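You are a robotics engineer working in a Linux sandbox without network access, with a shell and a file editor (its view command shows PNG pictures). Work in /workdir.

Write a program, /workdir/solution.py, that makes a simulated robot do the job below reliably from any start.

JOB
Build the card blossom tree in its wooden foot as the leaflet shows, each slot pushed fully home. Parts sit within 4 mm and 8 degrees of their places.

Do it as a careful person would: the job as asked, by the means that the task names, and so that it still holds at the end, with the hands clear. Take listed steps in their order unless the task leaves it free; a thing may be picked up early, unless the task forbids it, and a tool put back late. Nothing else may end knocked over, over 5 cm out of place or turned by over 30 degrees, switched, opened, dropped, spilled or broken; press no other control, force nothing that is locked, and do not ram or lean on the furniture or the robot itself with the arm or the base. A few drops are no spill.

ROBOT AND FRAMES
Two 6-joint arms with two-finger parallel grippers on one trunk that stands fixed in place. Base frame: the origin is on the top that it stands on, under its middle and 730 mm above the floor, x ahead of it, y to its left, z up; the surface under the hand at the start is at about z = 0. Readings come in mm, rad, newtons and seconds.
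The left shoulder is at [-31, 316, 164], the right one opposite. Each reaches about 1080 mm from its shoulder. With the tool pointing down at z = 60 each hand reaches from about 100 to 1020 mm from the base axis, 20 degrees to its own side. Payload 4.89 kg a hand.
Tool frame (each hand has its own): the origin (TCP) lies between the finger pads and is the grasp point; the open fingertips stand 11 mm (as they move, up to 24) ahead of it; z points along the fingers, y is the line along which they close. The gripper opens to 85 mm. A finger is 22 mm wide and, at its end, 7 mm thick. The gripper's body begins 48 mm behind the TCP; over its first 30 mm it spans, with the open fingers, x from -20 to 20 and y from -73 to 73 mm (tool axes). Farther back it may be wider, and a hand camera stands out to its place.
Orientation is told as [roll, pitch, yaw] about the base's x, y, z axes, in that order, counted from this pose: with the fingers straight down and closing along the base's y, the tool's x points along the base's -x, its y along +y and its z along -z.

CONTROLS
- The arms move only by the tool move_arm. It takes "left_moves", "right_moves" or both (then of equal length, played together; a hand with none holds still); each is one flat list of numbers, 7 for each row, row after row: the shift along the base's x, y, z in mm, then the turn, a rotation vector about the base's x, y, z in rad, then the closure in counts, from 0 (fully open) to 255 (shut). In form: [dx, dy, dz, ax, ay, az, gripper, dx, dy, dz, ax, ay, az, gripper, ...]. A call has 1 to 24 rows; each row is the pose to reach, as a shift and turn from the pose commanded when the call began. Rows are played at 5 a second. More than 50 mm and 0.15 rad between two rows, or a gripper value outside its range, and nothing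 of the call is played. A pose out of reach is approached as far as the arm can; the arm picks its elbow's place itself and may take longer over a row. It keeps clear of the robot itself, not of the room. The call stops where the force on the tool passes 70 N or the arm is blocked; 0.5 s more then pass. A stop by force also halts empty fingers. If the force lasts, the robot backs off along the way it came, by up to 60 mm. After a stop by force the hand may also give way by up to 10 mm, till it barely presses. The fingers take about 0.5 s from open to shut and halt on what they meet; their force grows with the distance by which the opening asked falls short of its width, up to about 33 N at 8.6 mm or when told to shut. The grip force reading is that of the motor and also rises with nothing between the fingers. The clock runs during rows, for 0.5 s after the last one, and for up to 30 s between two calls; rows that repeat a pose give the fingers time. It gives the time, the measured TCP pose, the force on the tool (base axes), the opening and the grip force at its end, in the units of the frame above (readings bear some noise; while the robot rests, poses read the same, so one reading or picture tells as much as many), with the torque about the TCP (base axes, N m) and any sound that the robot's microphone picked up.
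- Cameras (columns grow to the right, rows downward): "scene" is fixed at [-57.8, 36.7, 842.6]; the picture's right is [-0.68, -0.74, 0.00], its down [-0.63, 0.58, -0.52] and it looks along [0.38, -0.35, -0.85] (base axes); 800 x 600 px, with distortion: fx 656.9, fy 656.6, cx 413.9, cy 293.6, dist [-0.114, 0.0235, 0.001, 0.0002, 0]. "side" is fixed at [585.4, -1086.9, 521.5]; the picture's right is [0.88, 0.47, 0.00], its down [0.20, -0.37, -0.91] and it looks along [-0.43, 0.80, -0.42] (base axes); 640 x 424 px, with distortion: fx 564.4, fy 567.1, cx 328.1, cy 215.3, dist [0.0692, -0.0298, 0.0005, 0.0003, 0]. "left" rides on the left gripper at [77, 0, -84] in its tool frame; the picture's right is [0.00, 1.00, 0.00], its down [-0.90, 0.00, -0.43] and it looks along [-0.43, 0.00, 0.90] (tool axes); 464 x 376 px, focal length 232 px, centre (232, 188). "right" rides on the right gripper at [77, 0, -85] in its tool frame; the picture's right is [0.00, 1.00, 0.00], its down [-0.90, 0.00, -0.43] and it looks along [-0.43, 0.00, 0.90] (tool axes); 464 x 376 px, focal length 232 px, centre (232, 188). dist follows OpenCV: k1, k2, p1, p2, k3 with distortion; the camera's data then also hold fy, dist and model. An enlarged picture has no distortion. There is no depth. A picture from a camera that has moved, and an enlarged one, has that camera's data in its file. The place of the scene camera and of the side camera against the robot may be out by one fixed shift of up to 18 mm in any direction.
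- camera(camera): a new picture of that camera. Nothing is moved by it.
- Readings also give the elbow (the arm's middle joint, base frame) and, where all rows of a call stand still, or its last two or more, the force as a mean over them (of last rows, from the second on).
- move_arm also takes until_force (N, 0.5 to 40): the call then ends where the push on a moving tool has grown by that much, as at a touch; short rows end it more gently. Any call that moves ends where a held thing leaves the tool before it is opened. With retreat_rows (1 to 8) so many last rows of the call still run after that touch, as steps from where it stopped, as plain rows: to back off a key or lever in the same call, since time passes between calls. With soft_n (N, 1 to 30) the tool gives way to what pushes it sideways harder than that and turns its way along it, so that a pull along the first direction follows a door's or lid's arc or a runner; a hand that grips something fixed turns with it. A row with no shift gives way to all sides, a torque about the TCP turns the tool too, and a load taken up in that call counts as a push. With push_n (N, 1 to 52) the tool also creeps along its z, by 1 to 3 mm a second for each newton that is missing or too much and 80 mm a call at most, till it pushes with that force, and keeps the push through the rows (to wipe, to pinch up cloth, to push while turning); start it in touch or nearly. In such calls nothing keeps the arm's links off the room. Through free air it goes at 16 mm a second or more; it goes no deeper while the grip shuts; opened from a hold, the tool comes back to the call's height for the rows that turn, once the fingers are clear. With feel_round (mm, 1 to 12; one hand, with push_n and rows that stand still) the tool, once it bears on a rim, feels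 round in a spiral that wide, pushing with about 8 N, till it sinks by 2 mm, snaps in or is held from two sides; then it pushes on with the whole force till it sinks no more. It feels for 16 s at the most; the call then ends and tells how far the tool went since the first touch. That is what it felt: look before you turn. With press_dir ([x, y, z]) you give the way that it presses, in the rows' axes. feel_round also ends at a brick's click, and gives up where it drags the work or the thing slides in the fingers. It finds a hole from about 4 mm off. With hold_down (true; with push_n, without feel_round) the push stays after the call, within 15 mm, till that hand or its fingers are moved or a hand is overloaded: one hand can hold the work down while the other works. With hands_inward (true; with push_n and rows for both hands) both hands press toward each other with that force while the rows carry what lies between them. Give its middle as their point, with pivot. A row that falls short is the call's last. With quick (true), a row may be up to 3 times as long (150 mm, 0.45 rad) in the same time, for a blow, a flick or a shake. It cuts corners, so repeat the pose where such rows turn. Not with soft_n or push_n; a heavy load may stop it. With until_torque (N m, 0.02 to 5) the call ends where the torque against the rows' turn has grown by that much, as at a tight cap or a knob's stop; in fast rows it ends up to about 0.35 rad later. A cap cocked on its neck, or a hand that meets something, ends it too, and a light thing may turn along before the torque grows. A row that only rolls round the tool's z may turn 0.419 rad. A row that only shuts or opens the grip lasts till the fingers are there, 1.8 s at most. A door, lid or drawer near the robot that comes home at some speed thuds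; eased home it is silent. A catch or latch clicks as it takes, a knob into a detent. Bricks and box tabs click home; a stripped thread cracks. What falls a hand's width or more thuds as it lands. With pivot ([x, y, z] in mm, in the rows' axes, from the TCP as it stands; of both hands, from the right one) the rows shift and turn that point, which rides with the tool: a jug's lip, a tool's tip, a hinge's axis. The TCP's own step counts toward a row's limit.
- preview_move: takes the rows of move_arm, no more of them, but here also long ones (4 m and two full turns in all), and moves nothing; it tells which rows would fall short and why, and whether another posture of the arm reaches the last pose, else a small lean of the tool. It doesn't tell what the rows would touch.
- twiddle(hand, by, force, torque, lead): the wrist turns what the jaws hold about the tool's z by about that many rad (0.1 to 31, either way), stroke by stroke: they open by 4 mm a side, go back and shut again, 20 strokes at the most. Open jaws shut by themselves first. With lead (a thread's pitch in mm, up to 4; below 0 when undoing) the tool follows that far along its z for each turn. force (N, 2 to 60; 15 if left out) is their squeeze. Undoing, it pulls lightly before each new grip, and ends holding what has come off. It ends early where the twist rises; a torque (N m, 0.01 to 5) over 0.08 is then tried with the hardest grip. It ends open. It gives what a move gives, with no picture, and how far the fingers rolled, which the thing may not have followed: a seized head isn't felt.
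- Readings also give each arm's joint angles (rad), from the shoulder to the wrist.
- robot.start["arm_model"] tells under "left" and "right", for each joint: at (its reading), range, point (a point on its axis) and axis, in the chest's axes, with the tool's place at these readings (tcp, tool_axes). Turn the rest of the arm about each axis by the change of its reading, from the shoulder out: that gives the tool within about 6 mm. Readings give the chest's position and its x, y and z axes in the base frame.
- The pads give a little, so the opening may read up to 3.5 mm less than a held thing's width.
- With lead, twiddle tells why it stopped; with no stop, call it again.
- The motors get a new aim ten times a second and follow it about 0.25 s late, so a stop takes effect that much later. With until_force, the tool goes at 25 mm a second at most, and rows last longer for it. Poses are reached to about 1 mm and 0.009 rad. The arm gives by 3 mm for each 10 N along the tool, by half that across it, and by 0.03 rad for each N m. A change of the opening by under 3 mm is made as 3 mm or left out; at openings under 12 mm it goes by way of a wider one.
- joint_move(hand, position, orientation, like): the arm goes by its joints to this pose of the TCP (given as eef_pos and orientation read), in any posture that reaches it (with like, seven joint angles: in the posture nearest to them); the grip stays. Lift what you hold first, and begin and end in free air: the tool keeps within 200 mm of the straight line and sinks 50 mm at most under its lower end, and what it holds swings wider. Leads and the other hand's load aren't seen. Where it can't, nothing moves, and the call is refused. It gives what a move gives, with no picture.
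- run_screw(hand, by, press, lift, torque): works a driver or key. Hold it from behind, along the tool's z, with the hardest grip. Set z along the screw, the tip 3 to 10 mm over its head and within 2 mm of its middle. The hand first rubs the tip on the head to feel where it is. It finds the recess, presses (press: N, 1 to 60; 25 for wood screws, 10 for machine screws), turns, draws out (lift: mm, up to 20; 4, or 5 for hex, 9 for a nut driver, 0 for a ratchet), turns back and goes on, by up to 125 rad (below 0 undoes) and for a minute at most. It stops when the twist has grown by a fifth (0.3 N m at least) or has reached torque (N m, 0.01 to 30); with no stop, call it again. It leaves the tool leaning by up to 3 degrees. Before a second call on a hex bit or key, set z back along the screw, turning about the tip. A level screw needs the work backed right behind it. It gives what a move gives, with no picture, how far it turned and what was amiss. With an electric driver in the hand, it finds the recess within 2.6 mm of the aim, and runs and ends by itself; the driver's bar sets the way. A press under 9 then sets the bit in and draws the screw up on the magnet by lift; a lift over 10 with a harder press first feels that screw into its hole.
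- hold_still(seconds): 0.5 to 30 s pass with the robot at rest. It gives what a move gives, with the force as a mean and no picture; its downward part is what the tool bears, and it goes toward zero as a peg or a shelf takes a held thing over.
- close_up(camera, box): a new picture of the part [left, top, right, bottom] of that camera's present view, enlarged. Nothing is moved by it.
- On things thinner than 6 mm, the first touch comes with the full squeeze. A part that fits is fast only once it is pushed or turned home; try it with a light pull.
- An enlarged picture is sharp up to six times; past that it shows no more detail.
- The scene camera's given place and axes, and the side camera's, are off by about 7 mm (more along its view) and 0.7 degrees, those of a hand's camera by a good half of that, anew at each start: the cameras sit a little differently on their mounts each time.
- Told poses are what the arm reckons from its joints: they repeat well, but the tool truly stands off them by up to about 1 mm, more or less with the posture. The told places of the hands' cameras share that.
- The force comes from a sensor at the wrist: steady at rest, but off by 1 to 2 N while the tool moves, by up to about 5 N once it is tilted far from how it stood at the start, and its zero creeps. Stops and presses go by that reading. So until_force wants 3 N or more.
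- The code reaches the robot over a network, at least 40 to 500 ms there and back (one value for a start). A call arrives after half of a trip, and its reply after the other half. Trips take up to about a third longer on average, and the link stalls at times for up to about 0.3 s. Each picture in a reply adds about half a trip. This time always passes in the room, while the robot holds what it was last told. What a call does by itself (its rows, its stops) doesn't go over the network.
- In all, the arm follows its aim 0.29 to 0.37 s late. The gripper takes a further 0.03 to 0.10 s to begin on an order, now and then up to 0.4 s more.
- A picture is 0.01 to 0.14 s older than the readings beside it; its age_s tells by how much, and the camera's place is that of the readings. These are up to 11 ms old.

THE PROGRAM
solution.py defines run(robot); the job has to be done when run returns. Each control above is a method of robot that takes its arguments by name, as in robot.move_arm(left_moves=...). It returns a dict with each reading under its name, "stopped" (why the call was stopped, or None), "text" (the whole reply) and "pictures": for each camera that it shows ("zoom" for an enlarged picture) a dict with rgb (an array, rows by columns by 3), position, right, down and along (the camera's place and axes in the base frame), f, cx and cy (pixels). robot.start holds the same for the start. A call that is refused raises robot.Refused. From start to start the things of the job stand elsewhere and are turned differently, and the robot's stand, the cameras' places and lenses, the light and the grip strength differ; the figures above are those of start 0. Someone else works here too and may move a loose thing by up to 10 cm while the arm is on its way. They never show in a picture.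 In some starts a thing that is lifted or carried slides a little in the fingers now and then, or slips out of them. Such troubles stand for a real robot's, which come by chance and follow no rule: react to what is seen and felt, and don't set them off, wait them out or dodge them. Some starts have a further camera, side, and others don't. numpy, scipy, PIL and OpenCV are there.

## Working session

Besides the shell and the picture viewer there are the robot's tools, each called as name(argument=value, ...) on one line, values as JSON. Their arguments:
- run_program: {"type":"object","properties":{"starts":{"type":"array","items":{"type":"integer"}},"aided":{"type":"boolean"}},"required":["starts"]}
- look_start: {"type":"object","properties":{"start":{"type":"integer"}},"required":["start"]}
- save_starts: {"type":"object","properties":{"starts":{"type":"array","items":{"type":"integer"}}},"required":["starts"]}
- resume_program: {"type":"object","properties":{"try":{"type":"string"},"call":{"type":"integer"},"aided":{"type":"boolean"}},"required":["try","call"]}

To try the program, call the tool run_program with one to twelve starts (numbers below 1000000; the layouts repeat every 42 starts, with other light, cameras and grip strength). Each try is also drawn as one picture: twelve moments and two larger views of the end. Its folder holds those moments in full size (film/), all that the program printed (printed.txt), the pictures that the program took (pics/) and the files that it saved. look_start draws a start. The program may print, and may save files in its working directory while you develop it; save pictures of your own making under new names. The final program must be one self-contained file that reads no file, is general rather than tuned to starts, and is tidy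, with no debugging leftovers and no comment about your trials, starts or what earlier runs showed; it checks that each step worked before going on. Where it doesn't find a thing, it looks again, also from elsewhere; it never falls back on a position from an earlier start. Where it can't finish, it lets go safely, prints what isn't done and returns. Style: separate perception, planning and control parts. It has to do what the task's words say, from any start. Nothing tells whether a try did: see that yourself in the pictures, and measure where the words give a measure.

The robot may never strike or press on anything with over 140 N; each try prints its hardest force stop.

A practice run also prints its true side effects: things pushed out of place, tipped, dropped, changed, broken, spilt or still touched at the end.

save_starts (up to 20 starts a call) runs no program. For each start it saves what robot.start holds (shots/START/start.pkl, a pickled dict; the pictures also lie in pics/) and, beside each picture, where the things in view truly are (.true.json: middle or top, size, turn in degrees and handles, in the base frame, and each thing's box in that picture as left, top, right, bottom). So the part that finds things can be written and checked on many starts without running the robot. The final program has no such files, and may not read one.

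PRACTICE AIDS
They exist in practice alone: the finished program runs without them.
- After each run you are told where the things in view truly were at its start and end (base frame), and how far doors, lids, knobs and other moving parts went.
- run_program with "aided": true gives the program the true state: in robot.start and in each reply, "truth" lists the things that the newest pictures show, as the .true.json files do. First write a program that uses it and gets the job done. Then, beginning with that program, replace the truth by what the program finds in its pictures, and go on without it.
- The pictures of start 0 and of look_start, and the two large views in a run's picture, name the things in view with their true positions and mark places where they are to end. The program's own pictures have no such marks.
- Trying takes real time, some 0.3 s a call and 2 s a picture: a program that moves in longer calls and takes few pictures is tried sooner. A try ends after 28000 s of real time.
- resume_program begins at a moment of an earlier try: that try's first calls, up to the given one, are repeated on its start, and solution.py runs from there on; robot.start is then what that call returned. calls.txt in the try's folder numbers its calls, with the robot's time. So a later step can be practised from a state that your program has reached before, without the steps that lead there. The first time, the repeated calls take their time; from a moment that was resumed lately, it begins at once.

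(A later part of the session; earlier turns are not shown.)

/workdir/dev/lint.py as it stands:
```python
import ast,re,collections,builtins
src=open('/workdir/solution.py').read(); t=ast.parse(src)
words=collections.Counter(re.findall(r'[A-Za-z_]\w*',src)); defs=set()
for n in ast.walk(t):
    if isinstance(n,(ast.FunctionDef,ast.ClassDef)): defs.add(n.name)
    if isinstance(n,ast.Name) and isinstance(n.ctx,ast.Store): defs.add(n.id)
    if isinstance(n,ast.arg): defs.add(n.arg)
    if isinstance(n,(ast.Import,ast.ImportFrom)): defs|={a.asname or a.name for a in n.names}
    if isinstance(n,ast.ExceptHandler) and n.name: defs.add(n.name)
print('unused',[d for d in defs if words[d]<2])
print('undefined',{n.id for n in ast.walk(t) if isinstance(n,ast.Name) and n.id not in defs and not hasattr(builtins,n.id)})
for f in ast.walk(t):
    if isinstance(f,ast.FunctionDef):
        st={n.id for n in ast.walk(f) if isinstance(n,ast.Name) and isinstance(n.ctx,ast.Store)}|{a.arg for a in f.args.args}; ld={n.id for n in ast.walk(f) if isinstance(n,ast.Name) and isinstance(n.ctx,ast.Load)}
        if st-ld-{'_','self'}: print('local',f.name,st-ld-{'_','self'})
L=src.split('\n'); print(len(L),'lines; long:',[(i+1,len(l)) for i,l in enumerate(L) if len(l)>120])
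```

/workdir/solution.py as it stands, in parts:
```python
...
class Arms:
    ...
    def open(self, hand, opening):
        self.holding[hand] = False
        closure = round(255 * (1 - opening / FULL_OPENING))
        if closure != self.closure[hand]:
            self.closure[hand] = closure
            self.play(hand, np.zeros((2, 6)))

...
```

run_program(starts=[73,50,93,95,97,99,100,101,102,105,109])

```text
start 73: the program ran to its end; ended at 1120 s after 627 calls; force stops 0; side effects: none; picture: runs/051_start73/film.png
truly, at the start (base frame, mm): tree foot middle [232.0, -357.0, 16.0], turned -2.0 degrees; short trunk card middle [179.0, -591.0, 93.0], turned -58.0 degrees; tall trunk card middle [239.0, -554.0, 113.0], turned -58.0 degrees; blossom disc middle [137.0, -226.0, 35.0], turned -75.0 degrees; blossom disc middle [173.0, -216.0, 35.0], turned -75.0 degrees; blossom disc middle [210.0, -206.0, 35.0], turned -75.0 degrees; blossom disc middle [247.0, -196.0, 35.0], turned -75.0 degrees; blossom disc middle [283.0, -186.0, 35.0], turned -75.0 degrees; blossom disc middle [244.0, -81.0, 35.0], turned -72.0 degrees; blossom disc middle [280.0, -70.0, 35.0], turned -72.0 degrees; blossom disc middle [316.0, -58.0, 35.0], turned -72.0 degrees; blossom disc middle [353.0, -47.0, 35.0], turned -72.0 degrees; middle post middle [325.0, 43.0, 72.0], turned 90.0 degrees; blossom rack middle [298.0, -64.0, 12.0], turned -72.0 degrees; trunk stand middle [208.0, -573.0, 15.0], turned -58.0 degrees; leaflet middle [526.0, -345.0, 133.0], turned -83.0 degrees
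truly, at the end (base frame, mm): tree foot middle [262.0, -333.0, 16.0], turned -22.0 degrees; short trunk card middle [262.0, -333.0, 95.0], turned 68.0 degrees; tall trunk card middle [262.0, -333.0, 115.0], turned -22.0 degrees; blossom disc middle [359.0, -372.0, 137.0], turned 68.0 degrees; blossom disc middle [211.0, -312.0, 177.0], turned -112.0 degrees; blossom disc middle [241.0, -384.0, 177.0], turned -22.0 degrees; blossom disc middle [165.0, -294.0, 137.0], turned 68.0 degrees; blossom disc middle [262.0, -333.0, 217.0], turned -112.0 degrees; blossom disc middle [283.0, -282.0, 177.0], turned -22.0 degrees; blossom disc middle [223.0, -430.0, 137.0], turned 158.0 degrees; blossom disc middle [302.0, -236.0, 137.0], turned 158.0 degrees; blossom disc middle [313.0, -353.0, 177.0], turned -112.0 degrees
Setback: short did not go into its slot.
Setback: the foot has moved.
Setback: tall did not go into its slot.
The tree is built.

start 50: the program ran to its end; ended at 858 s after 485 calls; force stops 0; side effects: none; picture: runs/051_start50/film.png
truly, at the start (base frame, mm): tree foot middle [241.0, -356.0, 16.0], turned 25.0 degrees; short trunk card middle [345.0, -622.0, 93.0], turned -82.0 degrees; tall trunk card middle [414.0, -611.0, 113.0], turned -82.0 degrees; blossom disc middle [236.0, -137.0, 35.0], turned -116.0 degrees; blossom disc middle [270.0, -154.0, 35.0], turned -116.0 degrees; blossom disc middle [304.0, -171.0, 35.0], turned -116.0 degrees; blossom disc middle [338.0, -187.0, 35.0], turned -116.0 degrees; blossom disc middle [373.0, -204.0, 35.0], turned -116.0 degrees; blossom disc middle [275.0, -5.0, 35.0], turned -106.0 degrees; blossom disc middle [312.0, -16.0, 35.0], turned -106.0 degrees; blossom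 disc middle [349.0, -26.0, 35.0], turned -106.0 degrees; blossom disc middle [385.0, -36.0, 35.0], turned -106.0 degrees; leaflet middle [577.0, -175.0, 133.0], turned -85.0 degrees; trunk stand middle [378.0, -617.0, 15.0], turned -82.0 degrees; middle post middle [375.0, 93.0, 72.0], turned 90.0 degrees; blossom rack middle [330.0, -21.0, 12.0], turned -106.0 degrees
truly, at the end (base frame, mm): tree foot middle [278.0, -339.0, 16.0], turned 45.0 degrees; short trunk card middle [277.0, -339.0, 95.0], turned 135.0 degrees; tall trunk card middle [277.0, -339.0, 115.0], turned -135.0 degrees; blossom disc middle [204.0, -414.0, 137.0], turned 135.0 degrees; blossom disc middle [317.0, -378.0, 177.0], turned -135.0 degrees; blossom disc middle [316.0, -300.0, 177.0], turned -45.0 degrees; blossom disc middle [351.0, -265.0, 137.0], turned 135.0 degrees; blossom disc middle [277.0, -339.0, 217.0], turned -45.0 degrees; blossom disc middle [239.0, -379.0, 177.0], turned 135.0 degrees; blossom disc middle [203.0, -265.0, 137.0], turned 45.0 degrees; blossom disc middle [352.0, -413.0, 137.0], turned 45.0 degrees; blossom disc middle [239.0, -300.0, 177.0], turned -135.0 degrees
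The tree is built.

start 93: the program ran to its end; ended at 998 s after 573 calls; force stops 0; side effects: none; picture: runs/051_start93/film.png
truly, at the start (base frame, mm): tree foot middle [333.0, -148.0, 16.0], turned -17.0 degrees; short trunk card middle [307.0, -472.0, 93.0], turned -87.0 degrees; tall trunk card middle [377.0, -468.0, 113.0], turned -87.0 degrees; blossom disc middle [115.0, 28.0, 35.0], turned -91.0 degrees; blossom disc middle [153.0, 27.0, 35.0], turned -91.0 degrees; blossom disc middle [191.0, 27.0, 35.0], turned -91.0 degrees; blossom disc middle [229.0, 26.0, 35.0], turned -91.0 degrees; blossom disc middle [267.0, 25.0, 35.0], turned -91.0 degrees; blossom disc middle [283.0, 163.0, 35.0], turned -97.0 degrees; blossom disc middle [321.0, 159.0, 35.0], turned -97.0 degrees; blossom disc middle [358.0, 155.0, 35.0], turned -97.0 degrees; blossom disc middle [396.0, 150.0, 35.0], turned -97.0 degrees; leaflet middle [564.0, -24.0, 133.0], turned -94.0 degrees; middle post middle [375.0, 243.0, 72.0], turned 90.0 degrees; leaflet middle [574.0, 483.0, 133.0], turned -90.0 degrees; brass collar middle [370.0, 313.0, 8.0], turned 90.0 degrees
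truly, at the end (base frame, mm): tree foot middle [333.0, -148.0, 16.0], turned -17.0 degrees; short trunk card middle [332.0, -148.0, 95.0], turned -17.0 degrees; tall trunk card middle [332.0, -149.0, 115.0], turned 73.0 degrees; blossom disc middle [302.0, -249.0, 137.0], turned -17.0 degrees; blossom disc middle [280.0, -133.0, 177.0], turned 73.0 degrees; blossom disc middle [317.0, -202.0, 177.0], turned 163.0 degrees; blossom disc middle [363.0, -48.0, 137.0], turned 163.0 degrees; blossom disc middle [332.0, -149.0, 217.0], turned -16.0 degrees; blossom disc middle [348.0, -96.0, 177.0], turned -17.0 degrees; blossom disc middle [433.0, -178.0, 137.0], turned -106.0 degrees; blossom disc middle [232.0, -118.0, 137.0], turned -106.0 degrees; blossom disc middle [385.0, -164.0, 177.0], turned 74.0 degrees
Setback: disc 4 of rack4 did not go into its slot.
The tree is built.

start 95: the program ran to its end; ended at 965 s after 513 calls; force stops 0; side effects: none; picture: runs/051_start95/film.png
truly, at the start (base frame, mm): tree foot middle [315.0, -150.0, 16.0], turned -93.0 degrees; short trunk card middle [380.0, -431.0, 93.0], turned -99.0 degrees; tall trunk card middle [450.0, -441.0, 113.0], turned -99.0 degrees; blossom disc middle [212.0, -2.0, 35.0], turned -91.0 degrees; blossom disc middle [250.0, -3.0, 35.0], turned -91.0 degrees; blossom disc middle [288.0, -4.0, 35.0], turned -91.0 degrees; blossom disc middle [326.0, -5.0, 35.0], turned -91.0 degrees; blossom disc middle [364.0, -5.0, 35.0], turned -91.0 degrees; blossom disc middle [293.0, 137.0, 35.0], turned -84.0 degrees; blossom disc middle [331.0, 141.0, 35.0], turned -84.0 degrees; blossom disc middle [369.0, 145.0, 35.0], turned -84.0 degrees; blossom disc middle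 [407.0, 148.0, 35.0], turned -84.0 degrees; leaflet middle [584.0, -52.0, 133.0], turned -96.0 degrees; middle post middle [375.0, 243.0, 72.0], turned 90.0 degrees; blossom rack middle [350.0, 143.0, 12.0], turned -84.0 degrees; trunk stand middle [414.0, -436.0, 15.0], turned -99.0 degrees
truly, at the end (base frame, mm): tree foot middle [315.0, -150.0, 16.0], turned -93.0 degrees; short trunk card middle [315.0, -150.0, 95.0], turned -3.0 degrees; tall trunk card middle [315.0, -150.0, 115.0], turned 86.0 degrees; blossom disc middle [322.0, -45.0, 137.0], turned -4.0 degrees; blossom disc middle [260.0, -147.0, 177.0], turned -93.0 degrees; blossom disc middle [311.0, -204.0, 177.0], turned -3.0 degrees; blossom disc middle [308.0, -254.0, 137.0], turned -3.0 degrees; blossom disc middle [315.0, -150.0, 217.0], turned 176.0 degrees; blossom disc middle [369.0, -153.0, 177.0], turned 87.0 degrees; blossom disc middle [210.0, -143.0, 137.0], turned -93.0 degrees; blossom disc middle [419.0, -156.0, 137.0], turned 87.0 degrees; blossom disc middle [318.0, -95.0, 177.0], turned 176.0 degrees
The tree is built.

start 97: the program ran to its end; ended at 834 s after 488 calls; force stops 0; side effects: none; picture: runs/051_start97/film.png
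truly, at the start (base frame, mm): tree foot middle [165.0, -227.0, 16.0], turned 88.0 degrees; short trunk card middle [307.0, -352.0, 93.0], turned -92.0 degrees; tall trunk card middle [378.0, -355.0, 113.0], turned -92.0 degrees; blossom disc middle [153.0, 4.0, 35.0], turned -102.0 degrees; blossom disc middle [191.0, -5.0, 35.0], turned -102.0 degrees; blossom disc middle [228.0, -13.0, 35.0], turned -102.0 degrees; blossom disc middle [265.0, -21.0, 35.0], turned -102.0 degrees; blossom disc middle [302.0, -29.0, 35.0], turned -102.0 degrees; blossom disc middle [268.0, 140.0, 35.0], turned -82.0 degrees; blossom disc middle [306.0, 146.0, 35.0], turned -82.0 degrees; blossom disc middle [343.0, 151.0, 35.0], turned -82.0 degrees; blossom disc middle [381.0, 157.0, 35.0], turned -82.0 degrees; leaflet middle [554.0, -155.0, 133.0], turned -99.0 degrees; middle post middle [375.0, 243.0, 72.0], turned 90.0 degrees; trunk stand middle [341.0, -354.0, 15.0], turned -92.0 degrees; blossom rack middle [324.0, 149.0, 12.0], turned -82.0 degrees
truly, at the end (base frame, mm): tree foot middle [165.0, -227.0, 16.0], turned 88.0 degrees; short trunk card middle [166.0, -227.0, 95.0], turned -2.0 degrees; tall trunk card middle [166.0, -226.0, 115.0], turned 88.0 degrees; blossom disc middle [169.0, -122.0, 137.0], turned -2.0 degrees; blossom disc middle [111.0, -225.0, 177.0], turned -92.0 degrees; blossom disc middle [164.0, -281.0, 177.0], turned -2.0 degrees; blossom disc middle [163.0, -331.0, 137.0], turned -2.0 degrees; blossom disc middle [166.0, -226.0, 217.0], turned -2.0 degrees; blossom disc middle [221.0, -228.0, 177.0], turned 88.0 degrees; blossom disc middle [61.0, -223.0, 137.0], turned 88.0 degrees; blossom disc middle [271.0, -230.0, 137.0], turned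 -92.0 degrees; blossom disc middle [168.0, -171.0, 177.0], turned 178.0 degrees
The tree is built.

start 99: the program ran to its end; ended at 891 s after 502 calls; force stops 0; side effects: none; picture: runs/051_start99/film.png
truly, at the start (base frame, mm): tree foot middle [357.0, -18.0, 16.0], turned -152.0 degrees; short trunk card middle [190.0, -282.0, 93.0], turned -62.0 degrees; tall trunk card middle [252.0, -249.0, 113.0], turned -62.0 degrees; blossom disc middle [243.0, 116.0, 35.0], turned -89.0 degrees; blossom disc middle [281.0, 117.0, 35.0], turned -89.0 degrees; blossom disc middle [319.0, 118.0, 35.0], turned -89.0 degrees; blossom disc middle [357.0, 119.0, 35.0], turned -89.0 degrees; blossom disc middle [395.0, 120.0, 35.0], turned -89.0 degrees; blossom disc middle [178.0, 220.0, 35.0], turned -77.0 degrees; blossom disc middle [215.0, 228.0, 35.0], turned -77.0 degrees; blossom disc middle [253.0, 237.0, 35.0], turned -77.0 degrees; blossom disc middle [290.0, 245.0, 35.0], turned -77.0 degrees; leaflet middle [574.0, 583.0, 133.0], turned -90.0 degrees; leaflet middle [579.0, -31.0, 133.0], turned -85.0 degrees; disc roll middle [375.0, 492.0, 24.0], turned 90.0 degrees; middle post middle [375.0, 343.0, 72.0], turned 90.0 degrees
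truly, at the end (base frame, mm): tree foot middle [357.0, -18.0, 16.0], turned -152.0 degrees; short trunk card middle [357.0, -18.0, 95.0], turned -152.0 degrees; tall trunk card middle [357.0, -18.0, 115.0], turned 118.0 degrees; blossom disc middle [407.0, -111.0, 137.0], turned -152.0 degrees; blossom disc middle [383.0, -67.0, 177.0], turned 28.0 degrees; blossom disc middle [332.0, 30.0, 177.0], turned -151.0 degrees; blossom disc middle [308.0, 74.0, 137.0], turned 28.0 degrees; blossom disc middle [358.0, -18.0, 217.0], turned -152.0 degrees; blossom disc middle [309.0, -44.0, 177.0], turned -62.0 degrees; blossom disc middle [450.0, 31.0, 137.0], turned -62.0 degrees; blossom disc middle [265.0, -68.0, 137.0], turned 118.0 degrees; blossom disc middle [406.0, 8.0, 177.0], turned 118.0 degrees
Setback: the rack5 has moved.
The tree is built.

start 100: the program ran to its end; ended at 906 s after 499 calls; force stops 0; side effects: none; picture: runs/051_start100/film.png
truly, at the start (base frame, mm): tree foot middle [305.0, -175.0, 16.0], turned -6.0 degrees; short trunk card middle [265.0, -469.0, 93.0], turned -81.0 degrees; tall trunk card middle [334.0, -458.0, 113.0], turned -81.0 degrees; blossom disc middle [187.0, -18.0, 35.0], turned -75.0 degrees; blossom disc middle [223.0, -8.0, 35.0], turned -75.0 degrees; blossom disc middle [260.0, 2.0, 35.0], turned -75.0 degrees; blossom disc middle [297.0, 12.0, 35.0], turned -75.0 degrees; blossom disc middle [333.0, 22.0, 35.0], turned -75.0 degrees; blossom disc middle [334.0, 108.0, 35.0], turned -89.0 degrees; blossom disc middle [372.0, 109.0, 35.0], turned -89.0 degrees; blossom disc middle [410.0, 110.0, 35.0], turned -89.0 degrees; blossom disc middle [448.0, 111.0, 35.0], turned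 -89.0 degrees; leaflet middle [544.0, -203.0, 133.0], turned -90.0 degrees; middle post middle [375.0, 243.0, 72.0], turned 90.0 degrees; blossom rack middle [391.0, 109.0, 12.0], turned -89.0 degrees; brass collar middle [370.0, 313.0, 8.0], turned 90.0 degrees
truly, at the end (base frame, mm): tree foot middle [305.0, -175.0, 16.0], turned -6.0 degrees; short trunk card middle [305.0, -175.0, 95.0], turned 84.0 degrees; tall trunk card middle [305.0, -175.0, 115.0], turned 174.0 degrees; blossom disc middle [410.0, -185.0, 137.0], turned -95.0 degrees; blossom disc middle [300.0, -230.0, 177.0], turned 174.0 degrees; blossom disc middle [311.0, -120.0, 177.0], turned 174.0 degrees; blossom disc middle [201.0, -165.0, 137.0], turned -96.0 degrees; blossom disc middle [305.0, -175.0, 217.0], turned -96.0 degrees; blossom disc middle [360.0, -180.0, 177.0], turned 84.0 degrees; blossom disc middle [295.0, -279.0, 137.0], turned 174.0 degrees; blossom disc middle [316.0, -70.0, 137.0], turned -6.0 degrees; blossom disc middle [250.0, -170.0, 177.0], turned 84.0 degrees
The tree is built.

start 101: the program ran to its end; ended at 1009 s after 530 calls; force stops 0; side effects: none; picture: runs/051_start101/film.png
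truly, at the start (base frame, mm): tree foot middle [341.0, -159.0, 16.0], turned -46.0 degrees; short trunk card middle [321.0, -487.0, 93.0], turned -75.0 degrees; tall trunk card middle [389.0, -469.0, 113.0], turned -75.0 degrees; blossom disc middle [275.0, 10.0, 35.0], turned -98.0 degrees; blossom disc middle [313.0, 4.0, 35.0], turned -98.0 degrees; blossom disc middle [350.0, -1.0, 35.0], turned -98.0 degrees; blossom disc middle [388.0, -6.0, 35.0], turned -98.0 degrees; blossom disc middle [425.0, -12.0, 35.0], turned -98.0 degrees; blossom disc middle [220.0, 120.0, 35.0], turned -100.0 degrees; blossom disc middle [258.0, 113.0, 35.0], turned -100.0 degrees; blossom disc middle [295.0, 106.0, 35.0], turned -100.0 degrees; blossom disc middle [332.0, 100.0, 35.0], turned -100.0 degrees; middle post middle [375.0, 243.0, 72.0], turned 90.0 degrees; brass collar middle [370.0, 313.0, 8.0], turned 90.0 degrees; leaflet middle [590.0, -139.0, 133.0], turned -84.0 degrees; blossom rack middle [350.0, -1.0, 12.0], turned -98.0 degrees
truly, at the end (base frame, mm): tree foot middle [341.0, -159.0, 16.0], turned -46.0 degrees; short trunk card middle [341.0, -159.0, 95.0], turned -46.0 degrees; tall trunk card middle [341.0, -159.0, 115.0], turned -136.0 degrees; blossom disc middle [266.0, -232.0, 137.0], turned 134.0 degrees; blossom disc middle [302.0, -197.0, 177.0], turned -46.0 degrees; blossom disc middle [381.0, -120.0, 177.0], turned -45.0 degrees; blossom disc middle [416.0, -85.0, 137.0], turned -45.0 degrees; blossom disc middle [341.0, -159.0, 217.0], turned -45.0 degrees; blossom disc middle [380.0, -198.0, 177.0], turned 45.0 degrees; blossom disc middle [414.0, -234.0, 137.0], turned -136.0 degrees; blossom disc middle [268.0, -84.0, 137.0],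 turned -136.0 degrees; blossom disc middle [303.0, -120.0, 177.0], turned -136.0 degrees
Setback: disc 3 of rack4 did not go into its slot.
The tree is built.

start 102: the program ran to its end; ended at 1072 s after 588 calls; force stops 0; side effects: none; picture: runs/051_start102/film.png
truly, at the start (base frame, mm): tree foot middle [368.0, -151.0, 16.0], turned -164.0 degrees; short trunk card middle [220.0, -415.0, 93.0], turned -82.0 degrees; tall trunk card middle [290.0, -406.0, 113.0], turned -82.0 degrees; blossom disc middle [296.0, 20.0, 35.0], turned -94.0 degrees; blossom disc middle [334.0, 18.0, 35.0], turned -94.0 degrees; blossom disc middle [372.0, 15.0, 35.0], turned -94.0 degrees; blossom disc middle [410.0, 12.0, 35.0], turned -94.0 degrees; blossom disc middle [448.0, 9.0, 35.0], turned -94.0 degrees; blossom disc middle [318.0, 109.0, 35.0], turned -91.0 degrees; blossom disc middle [356.0, 108.0, 35.0], turned -91.0 degrees; blossom disc middle [394.0, 108.0, 35.0], turned -91.0 degrees; blossom disc middle [432.0, 107.0, 35.0], turned -91.0 degrees; middle post middle [375.0, 243.0, 72.0], turned 90.0 degrees; blossom rack middle [375.0, 108.0, 12.0], turned -91.0 degrees; leaflet middle [602.0, -101.0, 133.0], turned -84.0 degrees; brass collar middle [370.0, 313.0, 8.0], turned 90.0 degrees
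truly, at the end (base frame, mm): tree foot middle [368.0, -151.0, 16.0], turned -164.0 degrees; short trunk card middle [368.0, -152.0, 95.0], turned 105.0 degrees; tall trunk card middle [368.0, -151.0, 115.0], turned -164.0 degrees; blossom disc middle [267.0, -180.0, 137.0], turned 106.0 degrees; blossom disc middle [354.0, -99.0, 177.0], turned 15.0 degrees; blossom disc middle [383.0, -205.0, 177.0], turned -165.0 degrees; blossom disc middle [469.0, -123.0, 137.0], turned -74.0 degrees; blossom disc middle [368.0, -152.0, 217.0], turned 106.0 degrees; blossom disc middle [315.0, -166.0, 177.0], turned -74.0 degrees; blossom disc middle [340.0, -50.0, 137.0], turned -165.0 degrees; blossom disc middle [396.0, -253.0, 137.0], turned -165.0 degrees; blossom disc middle [421.0, -137.0, 177.0], turned 106.0 degrees
Setback: disc 2 of rack4 did not go into its slot.
Setback: disc 2 of rack4 did not go into its slot.
Setback: disc 2 of rack4 did not go into its slot.
The tree is built.

start 105: the program ran to its end; ended at 876 s after 514 calls; force stops 0; side effects: none; picture: runs/051_start105/film.png
truly, at the start (base frame, mm): tree foot middle [218.0, -59.0, 16.0], turned 174.0 degrees; short trunk card middle [367.0, -232.0, 93.0], turned -77.0 degrees; tall trunk card middle [435.0, -215.0, 113.0], turned -77.0 degrees; blossom disc middle [161.0, 81.0, 35.0], turned -91.0 degrees; blossom disc middle [199.0, 80.0, 35.0], turned -91.0 degrees; blossom disc middle [237.0, 80.0, 35.0], turned -91.0 degrees; blossom disc middle [275.0, 79.0, 35.0], turned -91.0 degrees; blossom disc middle [313.0, 78.0, 35.0], turned -91.0 degrees; blossom disc middle [186.0, 182.0, 35.0], turned -54.0 degrees; blossom disc middle [217.0, 204.0, 35.0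], turned -54.0 degrees; blossom disc middle [248.0, 226.0, 35.0], turned -54.0 degrees; blossom disc middle [279.0, 248.0, 35.0], turned -54.0 degrees; leaflet middle [617.0, -49.0, 133.0], turned -89.0 degrees; middle post middle [375.0, 343.0, 72.0], turned 90.0 degrees; leaflet middle [574.0, 583.0, 133.0], turned -90.0 degrees; trunk stand middle [399.0, -224.0, 15.0], turned -77.0 degrees
truly, at the end (base frame, mm): tree foot middle [218.0, -59.0, 16.0], turned 174.0 degrees; short trunk card middle [217.0, -59.0, 95.0], turned -7.0 degrees; tall trunk card middle [218.0, -59.0, 115.0], turned 83.0 degrees; blossom disc middle [230.0, 45.0, 137.0], turned -7.0 degrees; blossom disc middle [224.0, -4.0, 177.0], turned 173.0 degrees; blossom disc middle [211.0, -113.0, 177.0], turned -6.0 degrees; blossom disc middle [205.0, -163.0, 137.0], turned 173.0 degrees; blossom disc middle [218.0, -58.0, 217.0], turned -7.0 degrees; blossom disc middle [163.0, -53.0, 177.0], turned -96.0 degrees; blossom disc middle [113.0, -47.0, 137.0], turned 84.0 degrees; blossom disc middle [322.0, -71.0, 137.0], turned -97.0 degrees; blossom disc middle [272.0, -65.0, 177.0], turned -97.0 degrees
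Setback: disc 3 of rack5 did not go into its slot.
The tree is built.

start 109: the program ran to its end; ended at 942 s after 514 calls; force stops 0; side effects: none; picture: runs/051_start109/film.png
truly, at the start (base frame, mm): tree foot middle [340.0, -371.0, 16.0], turned -83.0 degrees; short trunk card middle [232.0, -624.0, 93.0], turned -68.0 degrees; tall trunk card middle [297.0, -597.0, 113.0], turned -68.0 degrees; blossom disc middle [204.0, -190.0, 35.0], turned -95.0 degrees; blossom disc middle [242.0, -194.0, 35.0], turned -95.0 degrees; blossom disc middle [280.0, -197.0, 35.0], turned -95.0 degrees; blossom disc middle [317.0, -201.0, 35.0], turned -95.0 degrees; blossom disc middle [355.0, -204.0, 35.0], turned -95.0 degrees; blossom disc middle [251.0, -88.0, 35.0], turned -59.0 degrees; blossom disc middle [283.0, -68.0, 35.0], turned -59.0 degrees; blossom disc middle [316.0, -48.0, 35.0], turned -59.0 degrees; blossom disc middle [348.0, -28.0, 35.0], turned -59.0 degrees; middle post middle [375.0, 93.0, 72.0], turned 90.0 degrees; leaflet middle [536.0, -319.0, 133.0], turned -95.0 degrees; trunk stand middle [263.0, -611.0, 15.0], turned -68.0 degrees; blossom rack middle [299.0, -58.0, 12.0], turned -59.0 degrees
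truly, at the end (base frame, mm): tree foot middle [340.0, -371.0, 16.0], turned -83.0 degrees; short trunk card middle [340.0, -371.0, 95.0], turned 97.0 degrees; tall trunk card middle [340.0, -371.0, 115.0], turned -173.0 degrees; blossom disc middle [444.0, -358.0, 137.0], turned 96.0 degrees; blossom disc middle [394.0, -364.0, 177.0], turned 96.0 degrees; blossom disc middle [346.0, -425.0, 177.0], turned 7.0 degrees; blossom disc middle [352.0, -475.0, 137.0], turned -173.0 degrees; blossom disc middle [340.0, -370.0, 217.0], turned -83.0 degrees; blossom disc middle [334.0, -316.0, 177.0], turned 7.0 degrees; blossom disc middle [235.0, -383.0, 137.0], turned -84.0 degrees; blossom disc middle [328.0, -266.0, 137.0], turned 7.0 degrees; blossom disc middle [285.0, -377.0, 177.0], turned 97.0 degrees
The tree is built.
```

```bash
cd /workdir && cp solution.py dev/final_051.py && md5sum solution.py runs/051_start*/solution.py && ls runs/051_start50/film && python - <<'E'
from PIL import Image, ImageDraw
S=[73,50,93,95,97,99,100,101,102,105,109]
W=Image.new('RGB',(4*480,3*360))
for i,s in enumerate(S):
    im=Image.open(f'runs/051_start{s}/film.png').convert('RGB').crop((53,600,587,1000)).resize((480,360))
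    ImageDraw.Draw(im).text((5,5),str(s),fill='white'); W.paste(im,(480*(i%4),360*(i//4)))
W.save('/tmp/ends_051.png')
E
for s in 73 50 93 95 97 99 100 101 102 105 109; do echo $s $(ls runs/051_start$s/pics/*.png | tail -2); done; grep -n "Tip(" solution.py
```

```text
977a26cfe6b991820cd69b1fab321d2f  solution.py
977a26cfe6b991820cd69b1fab321d2f  runs/051_start100/solution.py
977a26cfe6b991820cd69b1fab321d2f  runs/051_start101/solution.py
977a26cfe6b991820cd69b1fab321d2f  runs/051_start102/solution.py
977a26cfe6b991820cd69b1fab321d2f  runs/051_start105/solution.py
977a26cfe6b991820cd69b1fab321d2f  runs/051_start109/solution.py
977a26cfe6b991820cd69b1fab321d2f  runs/051_start50/solution.py
977a26cfe6b991820cd69b1fab321d2f  runs/051_start73/solution.py
977a26cfe6b991820cd69b1fab321d2f  runs/051_start93/solution.py
977a26cfe6b991820cd69b1fab321d2f  runs/051_start95/solution.py
977a26cfe6b991820cd69b1fab321d2f  runs/051_start97/solution.py
977a26cfe6b991820cd69b1fab321d2f  runs/051_start99/solution.py
00_0s.png
01_22s.png
02_75s.png
03_116s.png
04_170s.png
05_211s.png
06_270s.png
07_337s.png
08_424s.png
09_593s.png
10_733s.png
11_858s.png
73 runs/051_start73/pics/669_zoom.png runs/051_start73/pics/673_zoom.png
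50 runs/051_start50/pics/523_zoom.png runs/051_start50/pics/527_zoom.png
93 runs/051_start93/pics/614_zoom.png runs/051_start93/pics/618_zoom.png
95 runs/051_start95/pics/555_zoom.png runs/051_start95/pics/559_zoom.png
97 runs/051_start97/pics/527_zoom.png runs/051_start97/pics/531_zoom.png
99 runs/051_start99/pics/543_zoom.png runs/051_start99/pics/547_zoom.png
100 runs/051_start100/pics/540_zoom.png runs/051_start100/pics/544_zoom.png
101 runs/051_start101/pics/574_zoom.png runs/051_start101/pics/578_zoom.png
102 runs/051_start102/pics/633_zoom.png runs/051_start102/pics/637_zoom.png
105 runs/051_start105/pics/554_zoom.png runs/051_start105/pics/558_zoom.png
109 runs/051_start109/pics/554_zoom.png runs/051_start109/pics/558_zoom.png
273:TIPS = ([Tip(card, x, 125, "pink") for card in CARDS for x in (105, -105)]
274:        + [Tip(card, x, 165, "white") for card in CARDS for x in (55, -55)]
275:        + [Tip("tall", 0, 205, "yellow")])
```

View /workdir/runs/051_start73/film.png

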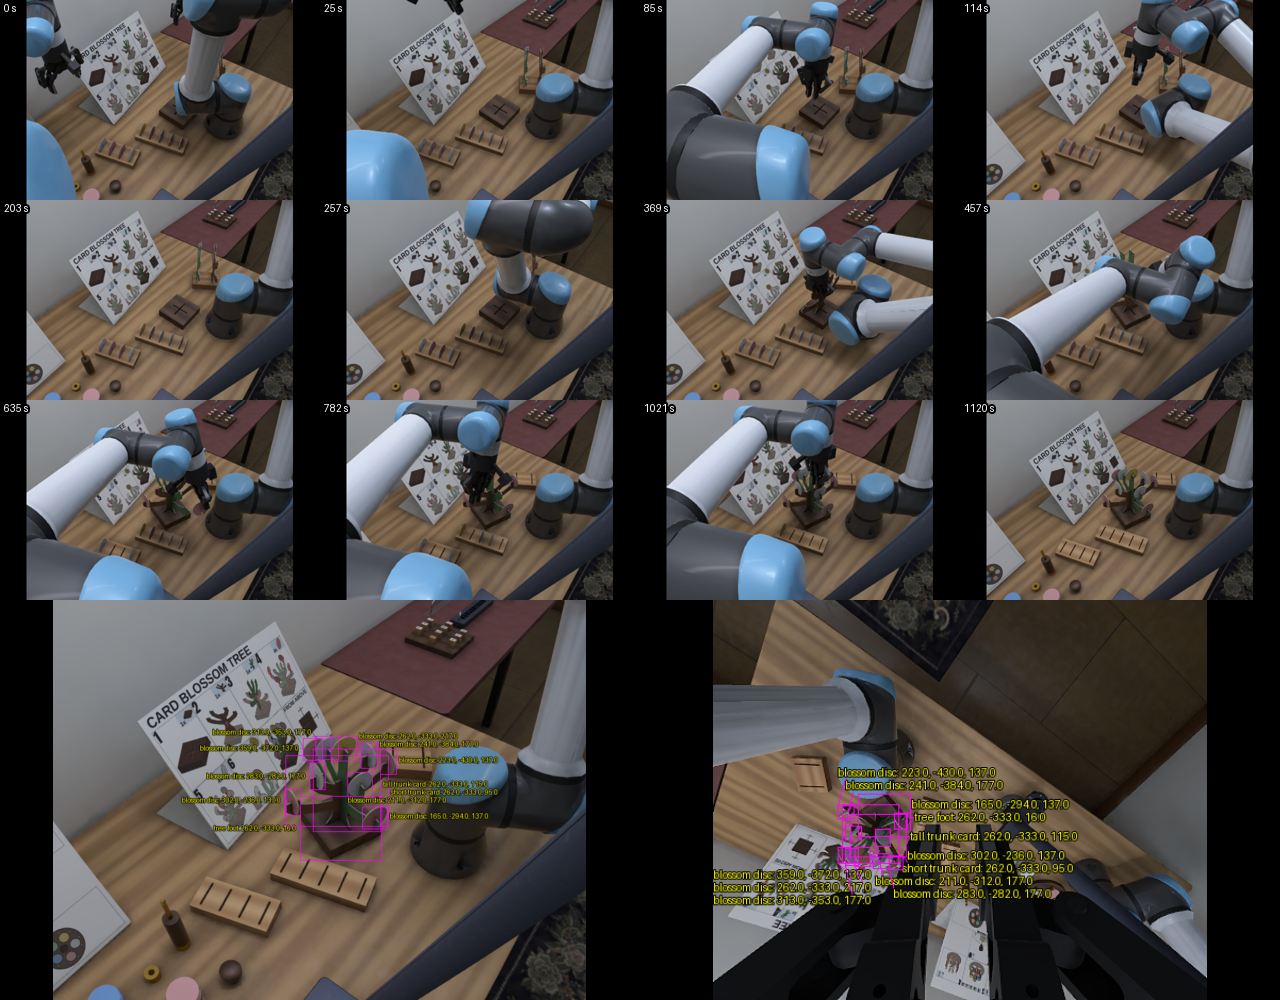

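```bash
cd /workdir && python - <<'E'
from PIL import Image, ImageDraw
import glob, numpy as np
S=[73,50,93,95,97,99,100,101,102,105,109]
W=Image.new('RGB',(4*464,3*376))
for i,s in enumerate(S):
    f=sorted(glob.glob(f'runs/051_start{s}/pics/*_zoom.png'))[-1]
    im=Image.open(f).convert('RGB').resize((464,376))
    im=Image.fromarray((255*(np.asarray(im)/255)**0.7).astype('uint8'))
    ImageDraw.Draw(im).text((5,5),str(s),fill='red'); W.paste(im,(464*(i%4),376*(i//4)))
W.save('/tmp/inspect_051.png')
E
cd dev && python lint.py
```

```text
unused []
undefined set()
2852 lines; long: []
```

View /tmp/inspect_051.png

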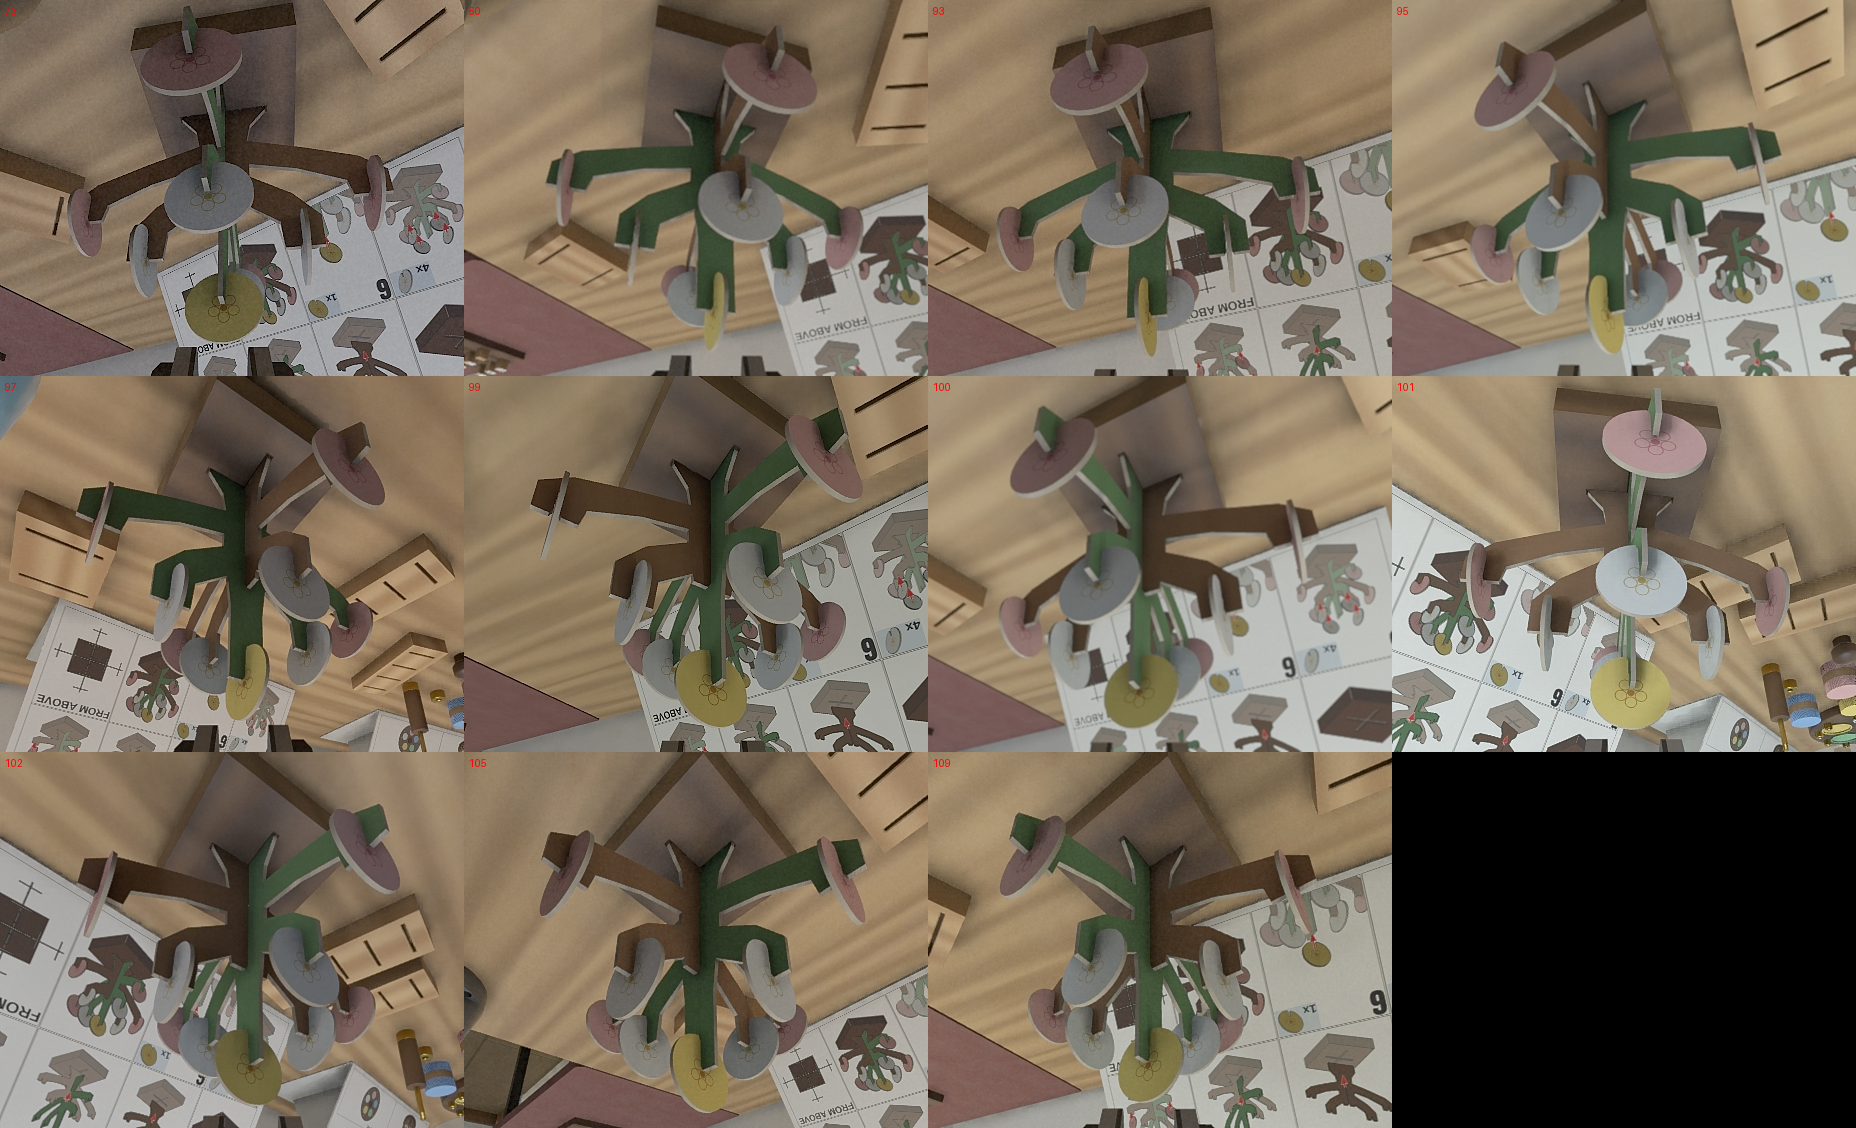

